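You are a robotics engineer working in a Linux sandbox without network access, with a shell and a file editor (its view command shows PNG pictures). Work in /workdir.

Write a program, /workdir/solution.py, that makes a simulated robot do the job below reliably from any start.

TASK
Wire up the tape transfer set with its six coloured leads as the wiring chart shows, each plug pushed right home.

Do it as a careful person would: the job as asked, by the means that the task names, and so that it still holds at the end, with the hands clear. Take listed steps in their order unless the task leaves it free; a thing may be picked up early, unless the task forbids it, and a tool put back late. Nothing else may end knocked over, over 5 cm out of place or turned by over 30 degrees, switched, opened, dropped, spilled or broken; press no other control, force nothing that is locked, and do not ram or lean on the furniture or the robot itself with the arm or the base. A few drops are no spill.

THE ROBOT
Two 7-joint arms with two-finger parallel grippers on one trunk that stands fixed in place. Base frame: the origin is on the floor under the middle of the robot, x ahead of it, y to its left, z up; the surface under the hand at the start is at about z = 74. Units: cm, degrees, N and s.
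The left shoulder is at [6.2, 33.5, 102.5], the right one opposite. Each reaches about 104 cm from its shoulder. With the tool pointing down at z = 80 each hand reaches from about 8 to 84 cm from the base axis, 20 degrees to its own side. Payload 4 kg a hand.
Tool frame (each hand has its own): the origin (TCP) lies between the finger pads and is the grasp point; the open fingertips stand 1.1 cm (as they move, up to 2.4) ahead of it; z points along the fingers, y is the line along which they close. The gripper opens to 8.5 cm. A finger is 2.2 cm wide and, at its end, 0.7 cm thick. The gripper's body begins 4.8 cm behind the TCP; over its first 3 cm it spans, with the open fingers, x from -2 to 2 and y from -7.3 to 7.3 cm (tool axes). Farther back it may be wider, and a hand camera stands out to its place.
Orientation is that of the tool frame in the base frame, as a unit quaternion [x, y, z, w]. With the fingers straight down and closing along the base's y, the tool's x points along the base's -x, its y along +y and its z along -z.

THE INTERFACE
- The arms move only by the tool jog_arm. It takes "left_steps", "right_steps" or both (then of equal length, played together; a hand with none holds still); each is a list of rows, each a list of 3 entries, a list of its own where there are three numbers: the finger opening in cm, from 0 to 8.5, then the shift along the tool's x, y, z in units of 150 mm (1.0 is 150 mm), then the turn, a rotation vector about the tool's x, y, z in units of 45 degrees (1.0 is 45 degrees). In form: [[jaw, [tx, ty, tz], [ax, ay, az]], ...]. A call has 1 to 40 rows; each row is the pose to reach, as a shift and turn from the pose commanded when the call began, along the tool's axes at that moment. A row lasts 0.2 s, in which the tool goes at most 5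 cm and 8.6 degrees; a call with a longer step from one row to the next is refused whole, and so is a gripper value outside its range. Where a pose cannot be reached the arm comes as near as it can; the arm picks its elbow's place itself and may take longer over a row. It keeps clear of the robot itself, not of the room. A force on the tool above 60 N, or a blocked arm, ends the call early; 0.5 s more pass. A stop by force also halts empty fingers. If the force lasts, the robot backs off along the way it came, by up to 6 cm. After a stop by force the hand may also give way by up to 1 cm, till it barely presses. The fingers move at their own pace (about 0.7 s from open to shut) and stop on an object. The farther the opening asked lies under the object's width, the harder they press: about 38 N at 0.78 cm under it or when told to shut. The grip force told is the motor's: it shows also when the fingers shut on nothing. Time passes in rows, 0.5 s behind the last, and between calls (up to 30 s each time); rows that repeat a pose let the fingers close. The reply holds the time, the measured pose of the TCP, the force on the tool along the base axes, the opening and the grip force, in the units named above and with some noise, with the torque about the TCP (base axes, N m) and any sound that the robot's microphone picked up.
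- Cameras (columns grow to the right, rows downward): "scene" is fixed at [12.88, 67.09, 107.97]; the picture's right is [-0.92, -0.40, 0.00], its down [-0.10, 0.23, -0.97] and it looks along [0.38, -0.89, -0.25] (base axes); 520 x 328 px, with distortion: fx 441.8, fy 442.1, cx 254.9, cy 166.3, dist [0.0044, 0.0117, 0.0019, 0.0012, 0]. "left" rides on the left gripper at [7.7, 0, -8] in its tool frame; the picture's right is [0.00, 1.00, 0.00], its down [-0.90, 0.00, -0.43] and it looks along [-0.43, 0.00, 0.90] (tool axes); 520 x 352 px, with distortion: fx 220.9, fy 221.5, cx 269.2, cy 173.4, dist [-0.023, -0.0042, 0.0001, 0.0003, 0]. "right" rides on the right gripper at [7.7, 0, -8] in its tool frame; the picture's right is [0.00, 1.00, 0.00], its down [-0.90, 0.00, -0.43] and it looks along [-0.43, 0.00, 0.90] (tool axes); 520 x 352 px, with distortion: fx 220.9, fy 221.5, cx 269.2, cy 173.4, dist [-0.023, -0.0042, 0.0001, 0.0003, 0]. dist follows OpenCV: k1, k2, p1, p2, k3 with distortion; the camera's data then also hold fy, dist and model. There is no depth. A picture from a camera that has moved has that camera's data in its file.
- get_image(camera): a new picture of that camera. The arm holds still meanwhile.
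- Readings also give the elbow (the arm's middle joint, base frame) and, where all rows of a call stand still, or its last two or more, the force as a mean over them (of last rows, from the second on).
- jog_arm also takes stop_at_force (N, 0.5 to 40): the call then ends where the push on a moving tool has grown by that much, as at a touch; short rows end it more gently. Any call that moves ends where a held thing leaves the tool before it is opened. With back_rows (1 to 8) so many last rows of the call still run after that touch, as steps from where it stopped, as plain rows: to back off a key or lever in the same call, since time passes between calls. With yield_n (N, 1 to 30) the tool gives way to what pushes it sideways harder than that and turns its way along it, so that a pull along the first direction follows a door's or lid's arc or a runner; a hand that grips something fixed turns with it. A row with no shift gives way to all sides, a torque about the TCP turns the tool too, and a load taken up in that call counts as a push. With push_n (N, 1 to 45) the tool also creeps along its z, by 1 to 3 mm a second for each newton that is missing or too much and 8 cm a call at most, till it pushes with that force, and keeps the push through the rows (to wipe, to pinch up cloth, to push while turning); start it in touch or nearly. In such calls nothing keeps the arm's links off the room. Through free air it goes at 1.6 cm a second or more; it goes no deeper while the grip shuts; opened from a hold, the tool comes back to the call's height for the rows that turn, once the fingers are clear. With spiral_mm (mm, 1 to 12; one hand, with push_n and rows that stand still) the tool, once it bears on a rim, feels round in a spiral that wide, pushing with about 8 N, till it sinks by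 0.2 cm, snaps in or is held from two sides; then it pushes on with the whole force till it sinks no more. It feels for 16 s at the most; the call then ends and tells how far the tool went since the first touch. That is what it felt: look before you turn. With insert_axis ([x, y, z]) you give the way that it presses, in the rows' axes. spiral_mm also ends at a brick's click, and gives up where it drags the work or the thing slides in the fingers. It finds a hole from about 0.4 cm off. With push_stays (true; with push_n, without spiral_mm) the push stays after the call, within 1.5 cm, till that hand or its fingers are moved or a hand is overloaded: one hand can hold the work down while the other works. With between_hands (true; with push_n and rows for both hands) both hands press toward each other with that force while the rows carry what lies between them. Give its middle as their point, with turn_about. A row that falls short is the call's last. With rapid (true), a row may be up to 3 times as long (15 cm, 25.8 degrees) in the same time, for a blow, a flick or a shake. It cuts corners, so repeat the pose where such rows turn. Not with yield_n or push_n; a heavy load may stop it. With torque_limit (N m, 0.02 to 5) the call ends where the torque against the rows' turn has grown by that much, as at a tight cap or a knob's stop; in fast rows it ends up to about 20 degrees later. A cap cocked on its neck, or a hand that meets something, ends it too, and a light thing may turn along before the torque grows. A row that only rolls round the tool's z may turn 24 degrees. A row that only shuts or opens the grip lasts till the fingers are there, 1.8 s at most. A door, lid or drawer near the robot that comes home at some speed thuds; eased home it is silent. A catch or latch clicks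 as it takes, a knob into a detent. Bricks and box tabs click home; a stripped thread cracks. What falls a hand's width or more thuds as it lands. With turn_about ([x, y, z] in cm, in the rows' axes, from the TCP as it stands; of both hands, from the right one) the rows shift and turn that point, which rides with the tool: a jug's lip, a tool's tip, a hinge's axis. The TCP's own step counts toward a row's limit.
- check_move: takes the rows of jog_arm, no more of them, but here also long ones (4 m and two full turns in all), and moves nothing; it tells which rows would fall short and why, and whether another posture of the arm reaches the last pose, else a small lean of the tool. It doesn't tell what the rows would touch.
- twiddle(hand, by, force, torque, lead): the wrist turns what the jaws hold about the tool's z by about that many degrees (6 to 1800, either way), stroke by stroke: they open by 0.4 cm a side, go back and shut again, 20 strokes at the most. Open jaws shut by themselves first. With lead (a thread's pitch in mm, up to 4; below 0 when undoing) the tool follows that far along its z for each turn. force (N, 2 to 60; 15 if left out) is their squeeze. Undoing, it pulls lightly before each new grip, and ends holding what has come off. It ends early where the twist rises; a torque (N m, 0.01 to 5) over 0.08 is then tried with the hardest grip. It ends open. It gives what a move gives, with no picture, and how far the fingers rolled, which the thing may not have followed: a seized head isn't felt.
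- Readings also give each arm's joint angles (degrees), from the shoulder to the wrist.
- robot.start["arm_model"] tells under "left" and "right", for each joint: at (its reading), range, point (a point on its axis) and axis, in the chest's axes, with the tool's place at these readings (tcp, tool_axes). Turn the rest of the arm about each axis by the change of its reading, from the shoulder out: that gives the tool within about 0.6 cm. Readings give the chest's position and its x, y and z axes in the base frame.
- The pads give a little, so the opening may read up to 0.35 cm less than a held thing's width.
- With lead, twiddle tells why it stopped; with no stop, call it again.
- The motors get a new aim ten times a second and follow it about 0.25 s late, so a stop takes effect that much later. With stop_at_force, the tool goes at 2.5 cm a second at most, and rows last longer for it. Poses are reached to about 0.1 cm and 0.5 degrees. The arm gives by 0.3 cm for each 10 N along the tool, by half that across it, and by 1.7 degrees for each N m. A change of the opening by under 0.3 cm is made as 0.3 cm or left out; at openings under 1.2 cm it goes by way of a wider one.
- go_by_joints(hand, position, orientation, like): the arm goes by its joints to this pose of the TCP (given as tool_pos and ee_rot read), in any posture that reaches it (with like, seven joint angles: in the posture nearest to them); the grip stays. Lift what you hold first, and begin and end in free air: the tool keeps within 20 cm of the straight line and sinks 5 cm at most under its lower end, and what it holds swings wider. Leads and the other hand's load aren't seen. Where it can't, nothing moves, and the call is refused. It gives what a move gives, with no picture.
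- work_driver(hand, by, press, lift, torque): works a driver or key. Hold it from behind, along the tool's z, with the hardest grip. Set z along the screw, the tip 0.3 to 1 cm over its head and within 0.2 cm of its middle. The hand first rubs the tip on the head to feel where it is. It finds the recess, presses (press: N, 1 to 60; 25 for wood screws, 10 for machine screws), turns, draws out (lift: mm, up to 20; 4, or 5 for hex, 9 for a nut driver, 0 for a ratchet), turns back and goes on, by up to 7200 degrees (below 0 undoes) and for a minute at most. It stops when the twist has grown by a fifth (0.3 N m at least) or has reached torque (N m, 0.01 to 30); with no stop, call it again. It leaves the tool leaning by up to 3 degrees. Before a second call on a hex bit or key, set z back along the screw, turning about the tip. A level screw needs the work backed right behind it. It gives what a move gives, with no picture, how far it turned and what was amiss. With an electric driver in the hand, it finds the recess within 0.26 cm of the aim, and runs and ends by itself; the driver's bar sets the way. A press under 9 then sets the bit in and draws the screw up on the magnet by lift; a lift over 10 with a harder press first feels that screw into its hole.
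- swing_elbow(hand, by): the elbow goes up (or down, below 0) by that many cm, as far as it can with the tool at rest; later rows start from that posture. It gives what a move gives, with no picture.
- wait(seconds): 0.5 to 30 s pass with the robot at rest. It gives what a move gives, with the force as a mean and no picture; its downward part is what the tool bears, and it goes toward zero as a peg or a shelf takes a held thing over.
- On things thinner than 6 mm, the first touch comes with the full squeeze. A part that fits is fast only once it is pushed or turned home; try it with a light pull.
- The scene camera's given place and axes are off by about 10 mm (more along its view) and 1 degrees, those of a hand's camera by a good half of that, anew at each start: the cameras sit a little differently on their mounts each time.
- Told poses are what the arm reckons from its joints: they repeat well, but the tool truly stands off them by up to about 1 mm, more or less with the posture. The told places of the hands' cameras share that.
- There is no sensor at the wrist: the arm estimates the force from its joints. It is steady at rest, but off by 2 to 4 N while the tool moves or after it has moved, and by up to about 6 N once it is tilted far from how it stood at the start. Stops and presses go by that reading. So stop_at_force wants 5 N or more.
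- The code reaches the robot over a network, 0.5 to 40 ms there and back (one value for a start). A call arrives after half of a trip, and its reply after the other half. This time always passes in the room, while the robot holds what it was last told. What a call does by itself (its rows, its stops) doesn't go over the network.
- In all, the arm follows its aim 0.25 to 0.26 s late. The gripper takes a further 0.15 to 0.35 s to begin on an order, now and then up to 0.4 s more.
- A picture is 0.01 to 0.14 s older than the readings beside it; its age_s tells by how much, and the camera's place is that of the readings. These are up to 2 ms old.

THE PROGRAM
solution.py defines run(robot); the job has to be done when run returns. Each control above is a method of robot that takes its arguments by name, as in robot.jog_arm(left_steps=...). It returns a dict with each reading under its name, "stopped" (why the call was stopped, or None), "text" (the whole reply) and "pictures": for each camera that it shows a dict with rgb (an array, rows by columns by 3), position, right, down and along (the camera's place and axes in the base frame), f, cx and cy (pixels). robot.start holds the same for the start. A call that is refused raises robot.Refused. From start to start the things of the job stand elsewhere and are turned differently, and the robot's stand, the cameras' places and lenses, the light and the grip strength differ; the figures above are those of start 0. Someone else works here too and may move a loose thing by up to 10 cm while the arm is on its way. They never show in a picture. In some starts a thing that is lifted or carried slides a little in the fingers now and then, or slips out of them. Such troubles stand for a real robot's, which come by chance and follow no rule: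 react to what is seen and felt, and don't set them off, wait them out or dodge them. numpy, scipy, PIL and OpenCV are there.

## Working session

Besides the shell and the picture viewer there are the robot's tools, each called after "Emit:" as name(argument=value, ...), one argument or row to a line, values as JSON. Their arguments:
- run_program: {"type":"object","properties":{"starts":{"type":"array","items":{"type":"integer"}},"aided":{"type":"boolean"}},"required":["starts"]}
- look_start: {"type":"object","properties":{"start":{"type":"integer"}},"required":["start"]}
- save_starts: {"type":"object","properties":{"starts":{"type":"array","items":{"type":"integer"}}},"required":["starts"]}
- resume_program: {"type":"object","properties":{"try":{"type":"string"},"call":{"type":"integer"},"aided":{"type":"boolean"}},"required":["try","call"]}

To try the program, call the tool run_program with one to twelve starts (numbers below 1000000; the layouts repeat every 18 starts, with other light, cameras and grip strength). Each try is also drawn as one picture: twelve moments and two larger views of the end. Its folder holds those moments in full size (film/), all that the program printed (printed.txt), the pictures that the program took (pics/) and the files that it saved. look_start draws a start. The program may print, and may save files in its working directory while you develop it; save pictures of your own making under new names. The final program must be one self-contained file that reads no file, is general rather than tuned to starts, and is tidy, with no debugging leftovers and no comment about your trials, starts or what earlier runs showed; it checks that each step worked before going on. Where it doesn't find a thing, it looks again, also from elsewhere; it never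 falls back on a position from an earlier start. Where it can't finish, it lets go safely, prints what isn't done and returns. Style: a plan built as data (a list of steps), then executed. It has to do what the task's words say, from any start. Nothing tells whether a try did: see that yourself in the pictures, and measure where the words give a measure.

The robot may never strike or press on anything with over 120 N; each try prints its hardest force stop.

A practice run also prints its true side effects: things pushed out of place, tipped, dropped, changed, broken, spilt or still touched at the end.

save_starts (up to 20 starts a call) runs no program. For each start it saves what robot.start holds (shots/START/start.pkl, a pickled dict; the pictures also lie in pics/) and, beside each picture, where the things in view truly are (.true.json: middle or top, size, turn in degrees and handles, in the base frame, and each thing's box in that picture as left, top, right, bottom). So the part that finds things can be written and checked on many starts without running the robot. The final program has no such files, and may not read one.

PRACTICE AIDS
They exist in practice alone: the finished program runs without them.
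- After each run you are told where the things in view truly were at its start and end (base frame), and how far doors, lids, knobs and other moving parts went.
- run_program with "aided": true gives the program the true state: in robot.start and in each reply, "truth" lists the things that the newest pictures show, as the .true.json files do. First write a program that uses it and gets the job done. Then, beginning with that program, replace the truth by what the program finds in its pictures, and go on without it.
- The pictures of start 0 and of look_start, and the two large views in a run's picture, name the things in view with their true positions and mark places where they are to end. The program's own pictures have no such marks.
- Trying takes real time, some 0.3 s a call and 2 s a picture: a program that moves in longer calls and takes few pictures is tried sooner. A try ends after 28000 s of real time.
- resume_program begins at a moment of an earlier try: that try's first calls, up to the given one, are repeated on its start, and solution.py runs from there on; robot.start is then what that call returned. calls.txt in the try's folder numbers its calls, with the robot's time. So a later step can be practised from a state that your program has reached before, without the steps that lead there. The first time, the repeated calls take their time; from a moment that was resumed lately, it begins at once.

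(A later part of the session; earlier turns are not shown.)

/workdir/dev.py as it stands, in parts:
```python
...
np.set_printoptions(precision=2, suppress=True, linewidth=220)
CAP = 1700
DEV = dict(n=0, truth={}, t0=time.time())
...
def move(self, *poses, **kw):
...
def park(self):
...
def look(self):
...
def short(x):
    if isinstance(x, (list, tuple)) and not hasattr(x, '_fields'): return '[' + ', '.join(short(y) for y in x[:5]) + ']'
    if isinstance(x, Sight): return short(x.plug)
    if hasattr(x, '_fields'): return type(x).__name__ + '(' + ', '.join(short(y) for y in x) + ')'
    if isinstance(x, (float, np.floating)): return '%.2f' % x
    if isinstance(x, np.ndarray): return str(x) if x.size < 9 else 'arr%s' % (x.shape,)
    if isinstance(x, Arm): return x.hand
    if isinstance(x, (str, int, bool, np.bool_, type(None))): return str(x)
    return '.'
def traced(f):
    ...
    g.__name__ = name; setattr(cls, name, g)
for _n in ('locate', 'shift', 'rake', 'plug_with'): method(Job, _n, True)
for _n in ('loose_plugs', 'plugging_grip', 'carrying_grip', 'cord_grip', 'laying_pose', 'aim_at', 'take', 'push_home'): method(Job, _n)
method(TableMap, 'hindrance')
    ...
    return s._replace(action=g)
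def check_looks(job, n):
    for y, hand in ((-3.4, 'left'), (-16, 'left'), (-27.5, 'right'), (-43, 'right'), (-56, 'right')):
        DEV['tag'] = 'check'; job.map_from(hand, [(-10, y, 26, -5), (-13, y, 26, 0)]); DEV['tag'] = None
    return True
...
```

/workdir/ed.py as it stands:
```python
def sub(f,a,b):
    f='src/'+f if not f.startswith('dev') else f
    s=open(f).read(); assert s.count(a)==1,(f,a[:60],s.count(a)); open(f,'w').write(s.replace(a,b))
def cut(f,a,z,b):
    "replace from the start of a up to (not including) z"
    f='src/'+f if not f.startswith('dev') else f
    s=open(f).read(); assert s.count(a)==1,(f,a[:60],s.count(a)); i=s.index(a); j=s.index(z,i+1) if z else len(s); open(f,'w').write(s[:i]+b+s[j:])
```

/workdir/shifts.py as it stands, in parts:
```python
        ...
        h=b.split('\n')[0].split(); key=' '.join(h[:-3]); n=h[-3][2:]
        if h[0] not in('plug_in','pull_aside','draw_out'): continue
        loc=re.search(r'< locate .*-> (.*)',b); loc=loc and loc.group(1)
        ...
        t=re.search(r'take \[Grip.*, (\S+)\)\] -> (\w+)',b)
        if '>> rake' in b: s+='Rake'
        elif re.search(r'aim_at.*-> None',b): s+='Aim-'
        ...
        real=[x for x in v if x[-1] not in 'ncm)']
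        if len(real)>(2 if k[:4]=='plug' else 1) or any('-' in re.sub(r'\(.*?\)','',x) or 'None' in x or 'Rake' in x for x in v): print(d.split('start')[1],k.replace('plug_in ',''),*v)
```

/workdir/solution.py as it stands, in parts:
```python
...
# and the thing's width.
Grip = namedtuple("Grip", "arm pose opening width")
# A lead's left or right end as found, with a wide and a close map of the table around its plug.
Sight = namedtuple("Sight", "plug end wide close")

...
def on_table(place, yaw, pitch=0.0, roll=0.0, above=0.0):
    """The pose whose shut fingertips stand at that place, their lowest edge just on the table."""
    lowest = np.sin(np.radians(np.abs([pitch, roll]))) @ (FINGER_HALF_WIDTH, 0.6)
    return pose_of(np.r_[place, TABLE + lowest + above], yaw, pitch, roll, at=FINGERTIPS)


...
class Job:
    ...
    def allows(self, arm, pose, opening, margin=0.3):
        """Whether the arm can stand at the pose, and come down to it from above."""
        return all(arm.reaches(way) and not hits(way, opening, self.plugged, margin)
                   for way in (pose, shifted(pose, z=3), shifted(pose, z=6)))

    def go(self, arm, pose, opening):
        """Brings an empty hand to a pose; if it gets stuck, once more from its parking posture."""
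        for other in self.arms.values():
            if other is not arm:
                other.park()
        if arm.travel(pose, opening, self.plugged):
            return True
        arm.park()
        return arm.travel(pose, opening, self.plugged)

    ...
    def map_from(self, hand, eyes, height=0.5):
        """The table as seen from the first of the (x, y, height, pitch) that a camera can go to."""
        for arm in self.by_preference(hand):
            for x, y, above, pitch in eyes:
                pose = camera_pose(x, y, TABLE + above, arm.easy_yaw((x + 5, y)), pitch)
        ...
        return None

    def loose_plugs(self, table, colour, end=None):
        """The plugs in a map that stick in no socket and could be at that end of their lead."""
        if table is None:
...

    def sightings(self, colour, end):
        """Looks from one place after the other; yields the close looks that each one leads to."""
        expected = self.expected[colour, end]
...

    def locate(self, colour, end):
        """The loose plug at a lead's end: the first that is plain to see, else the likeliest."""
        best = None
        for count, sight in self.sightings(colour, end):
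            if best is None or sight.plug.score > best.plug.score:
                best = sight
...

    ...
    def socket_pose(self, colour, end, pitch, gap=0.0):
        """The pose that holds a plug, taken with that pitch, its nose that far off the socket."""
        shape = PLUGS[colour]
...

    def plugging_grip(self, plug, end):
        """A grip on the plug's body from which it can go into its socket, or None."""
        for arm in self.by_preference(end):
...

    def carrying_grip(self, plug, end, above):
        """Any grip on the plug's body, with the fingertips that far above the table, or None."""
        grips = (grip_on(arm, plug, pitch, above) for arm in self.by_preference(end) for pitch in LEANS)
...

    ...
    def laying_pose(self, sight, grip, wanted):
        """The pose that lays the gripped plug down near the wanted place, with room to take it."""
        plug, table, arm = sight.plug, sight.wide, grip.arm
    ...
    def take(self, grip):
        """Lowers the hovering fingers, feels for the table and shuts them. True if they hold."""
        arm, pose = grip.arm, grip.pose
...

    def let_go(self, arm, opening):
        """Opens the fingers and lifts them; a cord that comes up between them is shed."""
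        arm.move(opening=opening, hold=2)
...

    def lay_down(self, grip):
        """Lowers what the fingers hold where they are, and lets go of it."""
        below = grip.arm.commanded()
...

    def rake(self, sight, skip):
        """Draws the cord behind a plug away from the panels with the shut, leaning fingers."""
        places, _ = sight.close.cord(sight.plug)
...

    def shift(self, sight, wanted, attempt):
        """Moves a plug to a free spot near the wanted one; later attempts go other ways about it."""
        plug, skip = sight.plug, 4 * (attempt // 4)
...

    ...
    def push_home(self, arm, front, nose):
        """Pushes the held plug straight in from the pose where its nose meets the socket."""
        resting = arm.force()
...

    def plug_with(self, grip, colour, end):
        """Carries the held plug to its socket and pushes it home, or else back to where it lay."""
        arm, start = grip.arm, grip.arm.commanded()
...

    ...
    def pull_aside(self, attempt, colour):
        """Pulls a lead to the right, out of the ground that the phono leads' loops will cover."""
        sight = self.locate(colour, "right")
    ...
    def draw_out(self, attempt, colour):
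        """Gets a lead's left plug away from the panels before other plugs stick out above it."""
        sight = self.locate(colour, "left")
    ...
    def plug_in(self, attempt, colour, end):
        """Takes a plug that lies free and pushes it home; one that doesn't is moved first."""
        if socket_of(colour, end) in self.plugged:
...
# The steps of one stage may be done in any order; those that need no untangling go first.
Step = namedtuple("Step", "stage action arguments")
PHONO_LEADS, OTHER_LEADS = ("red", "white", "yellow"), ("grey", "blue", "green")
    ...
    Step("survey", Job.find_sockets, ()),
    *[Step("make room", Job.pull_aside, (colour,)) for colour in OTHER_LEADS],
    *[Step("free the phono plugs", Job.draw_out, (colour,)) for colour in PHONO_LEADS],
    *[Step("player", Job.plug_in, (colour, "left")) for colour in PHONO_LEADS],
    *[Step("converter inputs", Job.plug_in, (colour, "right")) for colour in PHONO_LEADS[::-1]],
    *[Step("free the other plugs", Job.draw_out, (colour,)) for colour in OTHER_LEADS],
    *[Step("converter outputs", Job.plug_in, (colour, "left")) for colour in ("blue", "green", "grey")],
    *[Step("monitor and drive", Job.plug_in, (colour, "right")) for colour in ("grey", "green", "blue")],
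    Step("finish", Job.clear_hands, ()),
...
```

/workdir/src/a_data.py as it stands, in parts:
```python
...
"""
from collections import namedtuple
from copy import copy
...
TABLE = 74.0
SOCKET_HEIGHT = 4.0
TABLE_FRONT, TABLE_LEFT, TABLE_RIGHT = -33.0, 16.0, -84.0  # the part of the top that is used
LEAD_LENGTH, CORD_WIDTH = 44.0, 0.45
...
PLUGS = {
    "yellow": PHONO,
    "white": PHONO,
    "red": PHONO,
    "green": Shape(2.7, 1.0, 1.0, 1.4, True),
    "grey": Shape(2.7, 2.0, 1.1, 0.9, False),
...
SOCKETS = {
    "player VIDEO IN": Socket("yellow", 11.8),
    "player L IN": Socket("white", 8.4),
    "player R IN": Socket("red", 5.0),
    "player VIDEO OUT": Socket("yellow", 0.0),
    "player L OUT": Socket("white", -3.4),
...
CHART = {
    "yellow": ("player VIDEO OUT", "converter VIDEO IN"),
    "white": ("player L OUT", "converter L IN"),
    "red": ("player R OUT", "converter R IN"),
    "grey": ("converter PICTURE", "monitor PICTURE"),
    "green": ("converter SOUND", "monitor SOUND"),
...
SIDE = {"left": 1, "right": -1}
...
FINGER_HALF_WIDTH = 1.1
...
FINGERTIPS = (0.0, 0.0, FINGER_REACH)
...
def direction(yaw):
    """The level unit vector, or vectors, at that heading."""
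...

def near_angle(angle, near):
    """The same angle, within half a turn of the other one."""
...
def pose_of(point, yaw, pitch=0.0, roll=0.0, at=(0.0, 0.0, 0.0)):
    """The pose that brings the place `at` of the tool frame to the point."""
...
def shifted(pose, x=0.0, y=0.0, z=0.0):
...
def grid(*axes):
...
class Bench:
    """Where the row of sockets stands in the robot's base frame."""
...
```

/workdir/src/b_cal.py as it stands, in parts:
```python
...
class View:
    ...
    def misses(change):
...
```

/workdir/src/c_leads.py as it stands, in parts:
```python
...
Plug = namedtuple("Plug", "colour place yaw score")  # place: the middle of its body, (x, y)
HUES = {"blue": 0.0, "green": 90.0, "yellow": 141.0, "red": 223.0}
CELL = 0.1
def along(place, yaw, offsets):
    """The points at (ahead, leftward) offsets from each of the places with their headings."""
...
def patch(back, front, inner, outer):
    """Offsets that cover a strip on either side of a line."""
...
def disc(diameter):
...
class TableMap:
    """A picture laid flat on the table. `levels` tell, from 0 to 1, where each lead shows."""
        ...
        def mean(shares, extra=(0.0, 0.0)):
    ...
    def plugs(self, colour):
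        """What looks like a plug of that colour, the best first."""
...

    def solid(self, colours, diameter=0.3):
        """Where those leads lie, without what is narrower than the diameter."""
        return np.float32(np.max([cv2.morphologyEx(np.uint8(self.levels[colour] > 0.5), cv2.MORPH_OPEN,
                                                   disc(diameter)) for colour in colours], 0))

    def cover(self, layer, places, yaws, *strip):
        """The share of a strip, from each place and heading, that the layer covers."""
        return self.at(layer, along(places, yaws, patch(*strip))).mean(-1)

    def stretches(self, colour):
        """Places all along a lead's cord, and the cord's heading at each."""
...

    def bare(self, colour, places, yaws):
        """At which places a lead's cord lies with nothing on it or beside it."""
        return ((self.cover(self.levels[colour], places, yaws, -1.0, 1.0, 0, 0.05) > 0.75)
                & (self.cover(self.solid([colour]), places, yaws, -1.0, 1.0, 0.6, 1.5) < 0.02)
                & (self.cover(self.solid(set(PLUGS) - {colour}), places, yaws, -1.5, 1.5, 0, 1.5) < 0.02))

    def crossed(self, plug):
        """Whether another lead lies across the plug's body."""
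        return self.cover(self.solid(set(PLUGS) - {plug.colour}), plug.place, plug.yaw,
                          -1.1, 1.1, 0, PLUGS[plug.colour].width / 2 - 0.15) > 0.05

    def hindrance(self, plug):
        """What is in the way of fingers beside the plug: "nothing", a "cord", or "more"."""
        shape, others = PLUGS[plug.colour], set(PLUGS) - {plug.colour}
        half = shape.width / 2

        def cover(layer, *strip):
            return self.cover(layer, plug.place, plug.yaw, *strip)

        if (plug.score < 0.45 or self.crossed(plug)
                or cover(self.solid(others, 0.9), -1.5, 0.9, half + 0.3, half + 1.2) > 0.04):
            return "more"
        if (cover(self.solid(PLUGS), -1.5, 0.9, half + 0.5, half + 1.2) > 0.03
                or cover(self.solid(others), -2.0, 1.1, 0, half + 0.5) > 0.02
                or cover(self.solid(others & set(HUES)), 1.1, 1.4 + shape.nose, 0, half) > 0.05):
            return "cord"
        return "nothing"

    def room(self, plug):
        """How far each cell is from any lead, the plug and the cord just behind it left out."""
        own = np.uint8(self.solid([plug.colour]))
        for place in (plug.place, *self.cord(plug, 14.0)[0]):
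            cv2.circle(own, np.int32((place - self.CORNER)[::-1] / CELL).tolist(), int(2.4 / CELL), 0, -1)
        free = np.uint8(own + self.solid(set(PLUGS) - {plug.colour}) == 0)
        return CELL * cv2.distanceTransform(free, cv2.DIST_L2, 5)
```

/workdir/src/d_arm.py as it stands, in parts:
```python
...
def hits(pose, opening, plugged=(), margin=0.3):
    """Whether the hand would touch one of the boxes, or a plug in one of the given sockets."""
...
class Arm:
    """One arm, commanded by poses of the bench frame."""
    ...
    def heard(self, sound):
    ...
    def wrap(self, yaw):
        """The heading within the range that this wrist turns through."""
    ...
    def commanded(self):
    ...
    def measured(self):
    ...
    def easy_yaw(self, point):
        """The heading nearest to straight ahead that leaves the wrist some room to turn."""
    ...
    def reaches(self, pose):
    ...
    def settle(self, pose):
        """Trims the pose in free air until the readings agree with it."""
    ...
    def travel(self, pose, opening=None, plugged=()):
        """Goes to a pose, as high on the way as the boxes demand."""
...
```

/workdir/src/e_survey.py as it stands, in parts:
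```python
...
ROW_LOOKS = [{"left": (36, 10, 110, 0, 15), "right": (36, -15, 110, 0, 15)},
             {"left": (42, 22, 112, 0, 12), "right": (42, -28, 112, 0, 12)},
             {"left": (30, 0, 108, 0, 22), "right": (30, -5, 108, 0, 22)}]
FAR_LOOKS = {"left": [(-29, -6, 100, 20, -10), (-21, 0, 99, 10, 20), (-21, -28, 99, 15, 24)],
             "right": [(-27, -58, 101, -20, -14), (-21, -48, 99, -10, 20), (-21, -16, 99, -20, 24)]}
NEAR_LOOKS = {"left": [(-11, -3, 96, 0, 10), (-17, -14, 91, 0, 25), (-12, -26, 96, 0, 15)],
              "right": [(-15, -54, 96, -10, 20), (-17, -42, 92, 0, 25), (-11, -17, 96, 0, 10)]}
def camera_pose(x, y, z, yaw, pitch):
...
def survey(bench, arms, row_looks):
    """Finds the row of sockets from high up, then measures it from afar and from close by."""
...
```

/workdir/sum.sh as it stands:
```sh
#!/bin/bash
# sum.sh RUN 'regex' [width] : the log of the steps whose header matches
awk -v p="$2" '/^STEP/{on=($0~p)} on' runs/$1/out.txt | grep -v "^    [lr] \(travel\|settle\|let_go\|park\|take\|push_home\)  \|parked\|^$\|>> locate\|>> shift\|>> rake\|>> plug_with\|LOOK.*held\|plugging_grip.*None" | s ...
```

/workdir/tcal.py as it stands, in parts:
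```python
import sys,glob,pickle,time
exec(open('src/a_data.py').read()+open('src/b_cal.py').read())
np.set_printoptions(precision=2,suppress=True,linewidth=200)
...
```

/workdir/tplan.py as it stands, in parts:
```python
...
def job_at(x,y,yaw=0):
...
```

View /workdir/v/m.png

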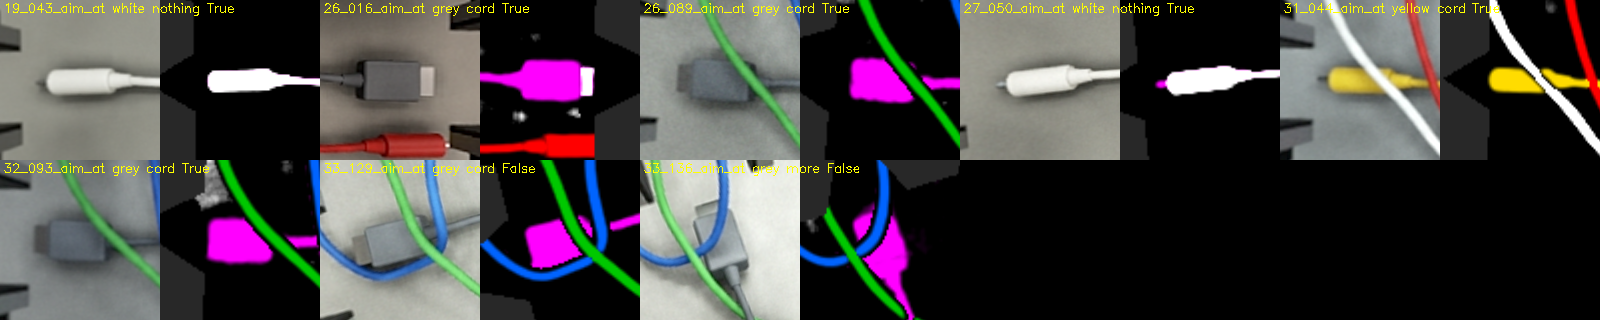

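```bash
cd /workdir && python - <<'E'
from ed import *
cut('c_leads.py','    def solid(self','    def cover(self','''    def solid(self, colours, diameter=0.3):
        """Where those leads lie, without what is narrower than the diameter."""
        masks = (np.uint8(self.levels[colour] > 0.5) for colour in colours)
        return np.float32(np.max([cv2.morphologyEx(mask, cv2.MORPH_OPEN, disc(diameter)) for mask in masks], 0))

    def others(self, colour, diameter=0.3):
        """Where the leads of the other colours lie."""
        return self.solid(set(PLUGS) - {colour}, diameter) * (self.levels[colour] < 0.5)

''')
cut('c_leads.py','    def bare(self',None,'''    def bare(self, colour, places, yaws):
        """At which places a lead's cord lies with nothing on it or beside it."""
        return ((self.cover(self.levels[colour], places, yaws, -1.0, 1.0, 0, 0.05) > 0.75)
                & (self.cover(self.solid([colour]), places, yaws, -1.0, 1.0, 0.7, 1.5) < 0.02)
                & (self.cover(self.others(colour), places, yaws, -1.5, 1.5, 0, 1.5) < 0.02))

    def crossed(self, plug):
        """Whether another lead lies across the plug's body."""
        half = PLUGS[plug.colour].width / 2
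        return self.cover(self.others(plug.colour), plug.place, plug.yaw, -1.1, 0.9, 0, half - 0.15) > 0.06

    def hindrance(self, plug):
        """What is in the way of fingers beside the plug: "nothing", a "cord", or "more"."""
        colour, shape = plug.colour, PLUGS[plug.colour]
        half = shape.width / 2

        def cover(layer, *strip):
            return self.cover(layer, plug.place, plug.yaw, *strip)

        if (plug.score < 0.45 or self.crossed(plug)
                or cover(self.others(colour, 0.9), -1.5, 0.9, half + 0.3, half + 1.2) > 0.04):
            return "more"
        if (cover(self.solid(PLUGS), -1.5, 0.9, half + 0.5, half + 1.2) > 0.03
                or cover(self.others(colour), -2.0, 1.1, 0, half + 0.5) > 0.02
                or cover(self.solid(set(HUES) - {colour}), 1.1, 1.4 + shape.nose, 0, half) > 0.05):
            return "cord"
        return "nothing"

    def room(self, plug):
        """How far each cell is from any lead, the plug and the cord just behind it left out."""
        own = np.uint8(self.solid([plug.colour]))
        for place in (plug.place, *self.cord(plug, 14.0)[0]):
            cv2.circle(own, np.int32((place - self.CORNER)[::-1] / CELL).tolist(), int(2.4 / CELL), 0, -1)
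        return CELL * cv2.distanceTransform(np.uint8(own + self.others(plug.colour) == 0), cv2.DIST_L2, 5)
''')
E
python tt.py; cat > src/f_job.py <<'E'


# ---------------------------------------------------------------- the job

# A grip: the arm, its pose with the fingers down around the thing, how far they open for it,
# and the thing's width.
Grip = namedtuple("Grip", "arm pose opening width")
# A lead's left or right end as found, with a wide and a close map of the table around its plug.
Sight = namedtuple("Sight", "plug end wide close")

GRIP_BACK = 0.3  # the fingertips take a plug this far behind the middle of its body
PITCHES = (8.0, 12.0, 16.0, 20.0, 24.0, 28.0)  # of grips for plugging in
LEANS = (0.0, 8.0, -8.0, 16.0, -16.0, 24.0, -24.0)  # of other grips
CLEAR_OF_PANELS = -9.0
ASIDE_Y = -76.0
PUSH_LIMIT = 32.0
DRAG_LIMIT = 12.0
LOOKOUTS = [(-19.0, 33.0, -2.0), (-25.0, 26.0, -10.0), (-11.0, 23.0, -2.0)]  # x, height, pitch
CLOSE_LOOKS = [(0, 20, -12), (3, 20, -5), (6, 20, 0), (9, 20, 5), (12, 20, 10), (-4, 20, -25),
               (-6, 26, -30), (6, 28, 0)]  # how far back from the thing, height, pitch


def socket_of(colour, end):
    return CHART[colour][end == "right"]


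def on_table(place, yaw, pitch=0.0, roll=0.0, above=0.0):
    """The pose whose shut fingertips stand at that place, their lowest edge just on the table."""
    lowest = np.sin(np.radians(np.abs([pitch, roll]))) @ (FINGER_HALF_WIDTH, 0.6)
    return pose_of(np.r_[place, TABLE + lowest + above], yaw, pitch, roll, at=FINGERTIPS)


def grip_on(arm, plug, pitch, above=0.0):
    width = PLUGS[plug.colour].width
    place = plug.place - GRIP_BACK * direction(plug.yaw)
    return Grip(arm, on_table(place, arm.wrap(plug.yaw), pitch, above=above), width + 1.0, width)


def holds(grip):
    return -0.35 < grip.arm.width() - grip.width < 0.15


class Job:
    def __init__(self, robot):
        self.bench = Bench()
        self.arms = {hand: Arm(robot, self.bench, hand) for hand in SIDE}
        self.plugged = set()
        self.held = None
        self.expected = {}  # (colour, end): the place at which that plug is to be looked for first
        self.misses = Counter()  # (colour, end): how often it was taken in vain from where it lies

    # ------------------------------------------------------------ choosing and moving arms

    def by_preference(self, hand):
        return sorted(self.arms.values(), key=lambda arm: arm.hand != hand)

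    def allows(self, arm, pose, opening):
        """Whether the arm can stand at the pose, and come down to it from above."""
        return all(arm.reaches(way) and not hits(way, opening, self.plugged)
                   for way in (pose, shifted(pose, z=3), shifted(pose, z=6)))

    def go(self, arm, pose, opening):
        """Brings an empty hand to a pose; if it gets stuck, once more from its parking posture."""
        for other in self.arms.values():
            if other is not arm:
                other.park()
        if arm.travel(pose, opening, self.plugged):
            return True
        arm.park()
        return arm.travel(pose, opening, self.plugged)

    # ------------------------------------------------------------ looking

    def map_from(self, hand, eyes, height=0.5):
        """The table as seen from the first of the (x, y, height, pitch) that a camera can go to."""
        for arm in self.by_preference(hand):
            for x, y, above, pitch in eyes:
                pose = camera_pose(x, y, TABLE + above, arm.easy_yaw((x + 5, y)), pitch)
                if (arm.reaches(pose) and not hits(pose, 0.0, self.plugged, 1.0)
                        and self.go(arm, pose, 0.0)):
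                    return TableMap(arm.look(), self.bench, height)
        return None

    def close_map(self, hand, place):
        return self.map_from(hand, [(place[0] - back, place[1], *rest) for back, *rest in CLOSE_LOOKS])

    def shows_plug(self, colour, end):
        """Whether a look from one side or the other shows the lead's plug in its socket."""
        place = self.bench.socket(socket_of(colour, end))[:2]
        hand = "left" if place[1] > -21 else "right"
        tables = (self.map_from(hand, [(x, place[1] + aside, 26, -5) for x in (-10, -12)], SOCKET_HEIGHT)
                  for aside in (4.0, -4.0))
        return any(table and table.cover(table.levels[colour], place, 0.0, -3.6, -2.0, 0, 0.1) > 0.6
                   for table in tables)

    def loose_plugs(self, table, colour, end=None):
        """The plugs in a map that stick in no socket and could be at that end of their lead."""
        if table is None:
            return []
        stuck = [self.bench.socket(name) - (1.4, 0, 0) for name in self.plugged & set(CHART[colour])]
        shadows = [table.eye + (at - table.eye) * (table.eye[2] - table.z) / (table.eye[2] - at[2])
                   for at in stuck]
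        return [plug for plug in table.plugs(colour)
                if all(np.linalg.norm(plug.place - shadow[:2]) > 3.0 for shadow in shadows)
                and (stuck or end is None or SIDE[end] * direction(plug.yaw)[1] > -0.3)]

    def sightings(self, colour, end):
        """Looks from one place after the other; yields the close looks that each one leads to."""
        expected = self.expected[colour, end][1]
        spots = [(x, y, height, pitch) for y in expected + np.array([0, -22, 22, -44, 44, -66, 66])
                 for x, height, pitch in LOOKOUTS if TABLE_RIGHT < y < TABLE_LEFT]
        spots.sort(key=lambda spot: abs(spot[1] - expected) + 1.2 * abs(spot[2] - LOOKOUTS[0][1]))
        checked = []
        for count, spot in enumerate(spots):
            wide, which = self.map_from(end, [spot]), end if count < 4 else None
            for guess in self.loose_plugs(wide, colour, which)[:2]:
                looks = sum(np.linalg.norm(guess.place - place) < 2 for place in checked)
                if guess.score < 0.25 or looks > count // 3:
                    continue
                checked.append(guess.place)
                close = self.close_map(end, guess.place - 2 * direction(guess.yaw))
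                for plug in self.loose_plugs(close, colour, which):
                    if np.linalg.norm(plug.place - guess.place) < 12:
                        yield count, Sight(plug, end, wide, close)

    def locate(self, attempt, colour, end):
        """The loose plug at a lead's end: the first that is plain to see, else the likeliest.

        If it doesn't show, its lead is tugged so that the next attempt may find it.
        """
        best = None
        for count, sight in self.sightings(colour, end):
            if best is None or sight.plug.score > best.plug.score:
                best = sight
            if best.plug.score > 0.55 - 0.03 * count:
                break
        if attempt > 0 and (best is None or best.plug.score < 0.5 and attempt % 3 == 0):
            self.tug(colour, end, attempt)
            return None
        if best:
            self.expected[colour, end] = best.plug.place
        return best

    # ------------------------------------------------------------ planning grips

    def socket_pose(self, colour, end, pitch, gap=0.0):
        """The pose that holds a plug, taken with that pitch, its nose that far off the socket."""
        shape = PLUGS[colour]
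        x, y, _ = self.bench.socket(socket_of(colour, end))
        x -= shape.length / 2 + shape.nose + GRIP_BACK + gap
        return on_table((x, y), 0.0, pitch, above=SOCKET_HEIGHT - shape.height / 2)

    def plugging_grip(self, plug, end):
        """A grip on the plug's body from which it can go into its socket, or None."""
        for arm in self.by_preference(end):
            for pitch in PITCHES:
                grip = grip_on(arm, plug, pitch)
                home = self.socket_pose(plug.colour, end, pitch, -PLUGS[plug.colour].nose - 0.3)
                if (abs(grip.pose[3]) < 170 and arm.reaches(shifted(home, x=1, z=3))
                        and not hits(home, grip.opening, margin=0.0) and self.allows(*grip[:3])):
                    return grip
        return None

    def carrying_grip(self, plug, end, above):
        """Any grip on the plug's body, with the fingertips that far above the table, or None."""
        grips = (grip_on(arm, plug, pitch, above) for arm in self.by_preference(end) for pitch in LEANS)
        return next((grip for grip in grips if self.allows(*grip[:3])), None)

    def cord_grip(self, table, colour, end, places, yaws, costs):
        """A pinch on a lead's cord at the cheapest of the places where it lies bare, or None."""
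        bare = np.flatnonzero(table.bare(colour, places, yaws))
        grips = (Grip(arm, on_table(places[index], yaw, pitch), CORD_WIDTH + 1.05, CORD_WIDTH)
                 for index in sorted(bare, key=costs.__getitem__)
                 for arm in self.by_preference(end) for pitch in LEANS
                 for yaw in sorted(arm.wrap(yaws[index] + np.array([0, 180])), key=abs))
        return next((grip for grip in grips if self.allows(*grip[:3])), None)

    def laying_pose(self, sight, grip, wanted):
        """The pose that lays the gripped plug down near the wanted place, with room to take it."""
        plug, table, arm = sight.plug, sight.wide, grip.arm
        leash = grip.pose[:2] - plug.place
        if np.linalg.norm(leash) > 8:  # from so far back, the plug can only be pulled
            wanted = plug.place + 9 * leash / np.linalg.norm(leash)
        tries = grid(np.arange(-28.0, -5.0), wanted[1] + np.arange(-12.0, 13.0),
                     np.arange(-90, 91, 15.0)).reshape(-1, 3)
        places, turns, yaws = tries[:, :2], tries[:, 2], plug.yaw + tries[:, 2]
        pull = places - table.cord(plug, 16.0)[0][-1]
        bend = np.abs(near_angle(yaws - np.degrees(np.arctan2(pull[:, 1], pull[:, 0])), 0))
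        room = table.room(plug)
        lack = (PLUGS[plug.colour].width / 2 + 2.6
                - table.at(room, along(places, yaws, patch(-2.5, 2.0, 0, 0))).min(-1))
        crossing = table.at(room, np.linspace(plug.place, places, 20)).min(0) < 0.25
        costs = (np.linalg.norm(places - wanted, axis=1) + 8 * np.maximum(0, lack) ** 2 + 6 * crossing
                 + 0.1 * bend + 0.02 * np.linalg.norm(leash) * np.abs(turns)
                 + 2 * np.maximum(0, places[:, 0] - CLEAR_OF_PANELS)
                 + 0.5 * np.maximum(0, (plug.place - places) @ direction(plug.yaw))
                 + 20 * (np.linalg.norm(places - plug.place, axis=1) < 2.5)
                 + 10 * (1 - table.at(table.seen, places)))
        usable = (places[:, 1] > ASIDE_Y - 2.5) & (places[:, 1] < TABLE_LEFT - 5)
        for name in self.plugged & set(CHART[plug.colour]):
            span = places - 2.3 * direction(yaws) - self.bench.socket(name)[:2] + (4.0, 0.0)
            usable &= np.linalg.norm(span, axis=1) < LEAD_LENGTH - 6
        for index in np.flatnonzero(usable)[np.argsort(costs[usable])][:600]:
            pose = grip.pose + np.r_[0, 0, 0, turns[index], 0, 0]
            pose[:2] = plug.place + (places[index] - plug.place) + turned(leash, turns[index])
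            nearby = (plug._replace(place=places[index] + (off, 0), yaw=yaws[index] + 8 * off)
                      for off in (-1.0, 1.0))
            if (-60 < arm.side * pose[3] < 280 and self.allows(arm, pose, grip.opening)
                    and all(self.plugging_grip(laid, sight.end) for laid in nearby)):
                return pose
        return None

    # ------------------------------------------------------------ taking and laying down

    def hover(self, grip, plug=None):
        """Goes above a grip. One on a plug is corrected by a last look. None if it won't do."""
        if not self.go(grip.arm, shifted(grip.pose, z=6), grip.opening):
            return None
        if plug is None:
            return grip
        table = TableMap(grip.arm.look(), self.bench)
        for seen in table.plugs(plug.colour):
            way, turn = seen.place - plug.place, near_angle(seen.yaw - plug.yaw, 0)
            if seen.score > 0.35 and np.linalg.norm(way) < 1.0 and abs(turn) < 12 and not table.crossed(seen):
                return grip._replace(pose=grip.pose + np.r_[way, 0, turn, 0, 0])
        return None

    def shut(self, grip):
        """Shuts the fingers by stages, but not on anything wider than expected. True if they hold."""
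        arm, resting = grip.arm, grip.arm.force()
        for opening in (grip.width + 0.55, grip.width + 0.15, 0.0):
            if not arm.move(opening=opening, hold=1 if opening else 3):
                return False
            if opening and (arm.width() > opening + 0.15 or (arm.force() - resting)[2] > 10):
                return False
        return holds(grip)

    def take(self, grip):
        """Lowers the hovering fingers, feels for the table and shuts them. True if they hold."""
        arm, pose = grip.arm, grip.pose
        arm.move(shifted(pose, z=1.5), step=2.5)
        arm.settle(shifted(pose, z=1.5))
        resting = arm.force()
        if arm.move(shifted(pose, z=0.55), step=0.5) and (arm.force() - resting)[2] < 7:
            arm.move(shifted(pose, z=-0.2), step=0.4, hold=2)
            rise = np.clip(arm.measured()[2] - pose[2], 0.0, 0.4)
            arm.move(shifted(pose, z=0.05 + rise), step=0.4)
            if self.shut(grip):
                self.held = grip
                return True
        self.let_go(arm, grip.opening)
        return False

    def let_go(self, arm, opening):
        """Opens the fingers and lifts them; a cord that comes up between them is shed."""
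        self.held = None
        arm.move(opening=opening, hold=2)
        arm.move(shifted(arm.commanded(), z=6), step=2.0, hold=0)
        arm.move(opening=0.0, hold=2)
        if arm.width() > 0.12:
            arm.move(opening=4.0, hold=2)
            arm.move(shifted(arm.commanded(), z=6), step=2.0)

    def lay_down(self):
        """Lowers what the fingers hold where they are, and lets go of it."""
        if self.held:
            arm, pose, opening, _ = self.held
            if arm.width() > 0.12:
                below = shifted(arm.commanded(), z=pose[2] + 0.15 - arm.commanded()[2])
                arm.move(below, step=1.0, stop_at_force=DRAG_LIMIT)
            self.let_go(arm, opening)

    # ------------------------------------------------------------ freeing plugs

    def drag(self, target, limit=DRAG_LIMIT):
        """Lifts what is held a little, draws it to the target pose and lays it down there."""
        lifted = shifted(self.held.arm.commanded(), z=2.5)
        outward = np.clip(target[0] - lifted[0], -3.0, 0.0)
        self.held.arm.move(lifted, shifted(lifted, x=outward), shifted(target, z=2.5),
                           step=0.5, turn=4.0, stop_at_force=limit)
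        self.lay_down()

    def rake(self, sight, skip):
        """Draws the cord behind a plug away from the panels with the shut, leaning fingers."""
        places, _ = sight.close.cord(sight.plug)
        costs = np.abs(np.arange(len(places)) - 3 - skip) + 13 * np.maximum(0, places[:, 0] + 2.0)
        starts = ((arm, on_table((min(x + 1.4, -1.0), y), 90.0 * arm.side, 0.0, -lean * arm.side, 0.08))
                  for x, y in places[np.argsort(costs)]
                  for arm in self.by_preference(sight.end) for lean in (12.0, 20.0, 28.0, 36.0))
        arm, pose = next((start for start in starts if self.allows(*start, 0.0)), (None, None))
        if arm is None or not self.go(arm, shifted(pose, x=-1.5, z=6), 0.0):
            return False
        end = on_table((min(CLEAR_OF_PANELS - 3, pose[0] - 3), pose[1]), pose[3], 0.0, -12 * arm.side, 0.08)
        arm.move(shifted(pose, z=2.0), step=2.0)
        arm.settle(shifted(pose, z=2.0))
        arm.move(pose, step=0.3, stop_at_force=8)
        rise = max(0.0, arm.measured()[2] - pose[2] - 0.2)
        arm.move(shifted(pose, z=rise), shifted(pose, x=-3.0, z=rise), shifted(end, z=rise),
                 step=0.5, stop_at_force=DRAG_LIMIT)
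        back = shifted(arm.commanded(), x=0.5)
        arm.move(back, shifted(back, z=6), step=2.0)
        return True

    def tug(self, colour, end, attempt):
        """Pulls a lead toward the open by a bare stretch of its cord near where its plug should be."""
        last = self.expected[colour, end]
        towards = -SIDE[end] * 12.0 * (attempt % 4)
        table = self.map_from(end, [(x, np.clip(last[1] + towards, ASIDE_Y, 0.0), height, pitch)
                                    for x, height, pitch in LOOKOUTS])
        places, yaws = table.stretches(colour) if table else ([], [])
        if not len(places):
            return
        costs = np.abs(np.linalg.norm(places - last, axis=1) - 5 - attempt)
        grip = self.cord_grip(table, colour, end, places, yaws, costs)
        if grip and self.hover(grip) and self.take(grip):
            away = grip.pose[:2] - last
            x, y = grip.pose[:2] + 6 * away / np.linalg.norm(away) + (-6.0, 0.0)
            self.drag(np.r_[np.clip(x, -24, CLEAR_OF_PANELS), np.clip(y, ASIDE_Y, 5), grip.pose[2:]], 6.0)

    def shift(self, sight, wanted, attempt):
        """Moves a plug to a free spot near the wanted one; later attempts go other ways about it."""
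        plug, table, skip = sight.plug, sight.close, 4 * (attempt // 4 % 3)
        hindrance = table.hindrance(plug)
        body = self.carrying_grip(plug, sight.end, 0.0 if hindrance == "nothing" else CORD_WIDTH)
        if attempt == 0 and (hindrance == "more" or body is None):
            return
        places, yaws = table.cord(plug, 24.0 if plug.place[0] < CLEAR_OF_PANELS else 8.0)
        cord = self.cord_grip(table, plug.colour, sight.end, places, yaws,
                              np.abs(np.arange(len(places)) - 2 - skip))
        for grip in filter(None, (body, cord) if (hindrance == "more") == (attempt % 4 == 3) else (cord, body)):
            target = self.laying_pose(sight, grip, wanted)
            grip = target is not None and self.hover(grip, plug if grip is body else None)
            if grip:
                if self.take(grip):
                    self.drag(target)
                    self.expected[plug.colour, sight.end] = grip.arm.commanded()[:2]
                return
        if attempt and (attempt % 3 == 0 or not self.rake(sight, skip + 4 * (attempt % 2 == 0))):
            self.tug(plug.colour, sight.end, attempt)

    # ------------------------------------------------------------ plugging in

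    def push_home(self, arm, front, nose):
        """Pushes the held plug straight in from the pose where its nose meets the socket."""
        resting = arm.force()
        arm.move(shifted(front, x=0.1), step=0.3, hold=2)
        while not arm.heard("snap"):
            force, miss = arm.force() - resting, arm.measured() - front
            if force[0] < -PUSH_LIMIT or miss[0] > nose + 0.55:
                return False
            if not arm.move(arm.commanded() + np.r_[0.25, 0.03 * force[1:], -0.7 * miss[3:]], hold=2):
                return arm.heard("snap")
        return True

    def plug_with(self, grip, colour, end):
        """Carries the held plug to its socket and pushes it home, or else back to where it lay."""
        arm, start = grip.arm, grip.arm.commanded()
        front = shifted(self.socket_pose(colour, end, grip.pose[4]), z=arm.measured()[2] - grip.pose[2])
        before = shifted(front, x=-9.0, z=2.4)
        lifted = shifted(start, *(-direction(start[3])), z=4.0)
        facing = np.r_[min(0.7 * start[0] + 0.3 * before[0], before[0]),
                       0.7 * start[1] + 0.3 * before[1], before[2:]]
        ways = [lifted, np.r_[min(lifted[0], CLEAR_OF_PANELS), lifted[1], before[2], lifted[3:]],
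                facing, before, shifted(front, x=-1.0, z=2.2)]
        if arm.move(*ways, step=2.0, turn=6.0) and arm.move(shifted(front, x=-0.5), step=1.0):
            arm.settle(shifted(front, x=-0.5))
            if holds(grip) and self.push_home(arm, front, PLUGS[colour].nose):
                self.plugged.add(socket_of(colour, end))
                arm.move(arm.measured(), step=0.5)
                self.let_go(arm, grip.opening - 0.2)
                return True
            arm.move(shifted(front, x=-1.0), step=0.4)
            if holds(grip):
                arm.move(*ways[::-1], shifted(start, z=2.0), step=2.0, turn=6.0)
        self.expected[colour, end] = arm.commanded()[:2]
        self.lay_down()
        return False

    # ------------------------------------------------------------ the steps of the plan
    # Each makes one attempt and tells whether its aim is reached.

    def find_sockets(self, attempt):
        for colour, sockets in CHART.items():
            middle = np.mean([SOCKETS[name].y for name in sockets]) / 2 - 14
            for end, side in SIDE.items():
                self.expected[colour, end] = np.array([TABLE_FRONT / 2, middle + 20 * side])
        self.clear_hands(attempt)
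        return survey(self.bench, self.arms, ROW_LOOKS[attempt % len(ROW_LOOKS)])

    def pull_aside(self, attempt, colour):
        """Pulls a lead to the right, out of the ground that the phono leads' loops will cover."""
        sight = self.locate(attempt, colour, "right")
        if sight is None:
            return False
        x, y = sight.plug.place
        if y < ASIDE_Y + 5:
            self.expected[colour, "left"] = np.array([x, y + LEAD_LENGTH + 3])
            return True
        self.shift(sight, np.array([min(x, CLEAR_OF_PANELS - 3), ASIDE_Y]), attempt)
        return False

    def draw_out(self, attempt, colour):
        """Gets a lead's left plug away from the panels before other plugs stick out above it."""
        sight = self.locate(attempt, colour, "left")
        if sight is None:
            return False
        if sight.plug.place[0] < CLEAR_OF_PANELS + 1.5:
            return True
        self.shift(sight, np.array([CLEAR_OF_PANELS - 3, sight.plug.place[1]]), attempt)
        return False

    def plug_in(self, attempt, colour, end):
        """Takes a plug that lies free and pushes it home; one that doesn't is moved first."""
        if socket_of(colour, end) in self.plugged:
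            return True
        sight = self.locate(attempt, colour, end)
        if sight is None:
            return False
        grip = self.plugging_grip(sight.plug, end)
        free = sight.close.hindrance(sight.plug) == "nothing" or attempt % 5 == 4
        if grip and free and self.misses[colour, end] < 2:
            self.misses[colour, end] += 1
            grip = self.hover(grip, sight.plug)
            return bool(grip) and self.take(grip) and self.plug_with(grip, colour, end)
        if attempt > 0:
            self.misses[colour, end] = 0
            self.shift(sight, sight.plug.place, attempt)
        return False

    def confirm(self, attempt, colour, end):
        """Looks whether a plug still sits in its socket; one that doesn't is plugged in anew."""
        if socket_of(colour, end) in self.plugged and not self.shows_plug(colour, end):
            self.plugged.remove(socket_of(colour, end))
        return self.plug_in(attempt, colour, end)

    def clear_hands(self, attempt):
        self.lay_down()
        for arm in sorted(self.arms.values(), key=lambda arm: arm.side * arm.commanded()[1]):
            arm.park()
        return True


# ---------------------------------------------------------------- the plan

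# The steps of one stage may be done in any order; those that need no untangling go first.
Step = namedtuple("Step", "stage action arguments")
PHONO_LEADS, OTHER_LEADS = ("red", "white", "yellow"), ("grey", "blue", "green")
PLAN = [
    Step("survey", Job.find_sockets, ()),
    *[Step("make room", Job.pull_aside, (colour,)) for colour in OTHER_LEADS],
    *[Step("free the phono plugs", Job.draw_out, (colour,)) for colour in PHONO_LEADS],
    *[Step("player", Job.plug_in, (colour, "left")) for colour in PHONO_LEADS],
    *[Step("converter inputs", Job.plug_in, (colour, "right")) for colour in PHONO_LEADS[::-1]],
    *[Step("free the other plugs", Job.draw_out, (colour,)) for colour in OTHER_LEADS],
    *[Step("converter outputs", Job.plug_in, (colour, "left")) for colour in ("blue", "green", "grey")],
    *[Step("monitor and drive", Job.plug_in, (colour, "right")) for colour in ("grey", "green", "blue")],
    *[Step("inspect", Job.confirm, (colour, end)) for colour in CHART for end in SIDE],
    Step("finish", Job.clear_hands, ()),
]
ROUNDS = [(0,), (1, 2, 3), (4, 5, 6), (7, 8, 9), (10, 11, 12)]  # the attempts that a step gets in a row


def succeeds(robot, job, step, attempt):
    try:
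        return step.action(job, attempt, *step.arguments)
    except robot.Refused as refusal:
        print("a move was refused:", refusal)
        job.clear_hands(attempt)
        return False


def run(robot):
    job = Job(robot)
    for stage, steps in groupby(PLAN, key=lambda step: step.stage):
        pending = list(steps)
        for attempts in ROUNDS:
            pending = [step for step in pending
                       if not any(succeeds(robot, job, step, attempt) for attempt in attempts)]
        if pending and stage == "survey":
            print("not done: the sockets were not found")
            break
    for colour, sockets in CHART.items():
        for socket in sockets:
            if socket not in job.plugged:
                print(f"not done: the {colour} lead is not plugged into {socket}")
E
python - <<'E'
from ed import *
sub('a_data.py','from collections import namedtuple','from collections import Counter, namedtuple')
sub('a_data.py','def near_angle','''def turned(vector, yaw):
    return vector[0] * direction(yaw) + vector[1] * direction(yaw + 90)


def near_angle''')
sub('f_job.py','plug.place + (places[index] - plug.place) + turned','places[index] + turned')
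sub('dev.py',"for _n in ('locate', 'shift', 'rake', 'plug_with')","for _n in ('locate', 'shift', 'rake', 'plug_with', 'tug')")
sub('dev.py',"for _n in ('loose_plugs', 'plugging_grip', 'carrying_grip', 'cord_grip', 'laying_pose', 'aim_at', 'take', 'push_home')","for _n in ('loose_plugs', 'carrying_grip', 'cord_grip', 'laying_pose', 'hover', 'take', 'push_home', 'shows_plug')")
cut('dev.py','def check_looks','PLAN[:]','')
sub('dev.py','CAP = 1700','CAP = 2300')
sub('dev.py',"    return '.'","    if isinstance(x, View): return 'view'\n    return '.'")
E
sed -i 's/aim_at/hover/g' shifts.py pushes.py; sed -i "s/if '>> rake' in b: s+='Rake'/if '>> tug' in b: s+='Tug'+('' if not t else t.group(2)[0])\n        elif '>> rake' in b: s+='Rake'/; s/elif re.search(r'hover.\*-> None',b)/elif not t and re.search(r'hover.*-> None',b)/; s/or 'Rake' in x/or 'Rake' in x or 'Tug' in x/; s/'draw_out'):/'draw_out','confirm'):/" shifts.py; sed -i 's/|settle\\|let_go/|settle\\|shut\\|let_go/' sum.sh; ./build.sh dev.py
cat > tt.py <<'E'
from tplan import *
for x,y in((51.4,8.1),(51.4,28.1),(66.4,8.1),(66.4,28.1)):
    j=job_at(x,y); print(x,y,end=': ')
    for col in PLUGS:
        for end in SIDE:
            g=j.plugging_grip(Plug(col,np.array([-13.,SOCKETS[socket_of(col,end)].y]),20.*SIDE[end],1),end); print(g and g.arm.hand[0]+'%d'%g.pose[4],end=' ')
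    print([int(j.arms[h].reaches(camera_pose(*p))) for L in(FAR_LOOKS,NEAR_LOOKS) for h in L for p in L[h]])
    for yy in(8,-5,-20,-32,-44,-56):
        print([next((h[0]+'%d'%l for h in (['left','right'] if yy>-25 else ['right','left']) for l in(12,20,28,36) if j.allows(j.arms[h],on_table((xx,yy),90.*SIDE[h],0,-l*SIDE[h],.08),0.)),None) for xx in(-1,-2,-3.5)],end=' ')
    print()
E
python tt.py
```

```text
222 222
[('26_089_aim_at', 'grey', 'cord', 'True'), ('31_044_aim_at', 'yellow', 'cord', 'True'), ('33_129_aim_at', 'grey', 'cord', 'False'), ('33_136_aim_at', 'grey', 'more', 'False')]
1359 solution.py
51.4 8.1: l8 r8 l8 r8 l8 r8 l8 None l8 None l8 r8 [1, 1, 1, 1, 1, 1, 1, 1, 1, 1, 1, 1]
['l28', 'l28', 'l12'] ['l28', 'l28', 'l12'] ['l28', 'l20', 'l12'] ['r28', 'r20', 'r12'] [None, 'r28', 'r20'] ['r36', 'r28', 'r20'] 
51.4 28.1: l8 r8 l8 r8 l8 r8 l8 r24 l8 r24 l8 r8 [1, 1, 1, 1, 1, 1, 1, 1, 1, 1, 1, 1]
['l28', 'l28', 'l12'] ['l28', 'l28', 'l12'] ['l28', 'l20', 'l12'] ['r28', 'r20', 'r12'] ['r36', 'r28', 'r20'] ['l36', 'r28', 'r20'] 
66.4 8.1: l8 r8 l8 r8 l8 r8 l24 r24 l20 r24 r8 r8 [1, 1, 1, 1, 1, 1, 1, 1, 0, 1, 1, 1]
['l28', 'l28', 'l12'] ['l28', 'l28', 'l12'] ['l28', 'l20', 'l12'] ['r28', 'r20', 'r12'] ['r36', 'r28', 'r20'] ['r36', 'r28', 'r20'] 
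66.4 28.1: l8 r16 l8 r12 l8 r8 l8 r24 l8 r24 l8 r8 [1, 1, 1, 1, 1, 1, 1, 1, 1, 1, 1, 0]
['l28', 'l28', 'l12'] ['l28', 'l28', 'l12'] ['l28', 'l20', 'l12'] ['r28', 'r20', 'r12'] ['r36', 'r28', 'r20'] ['r36', 'r28', 'r20'] 
```

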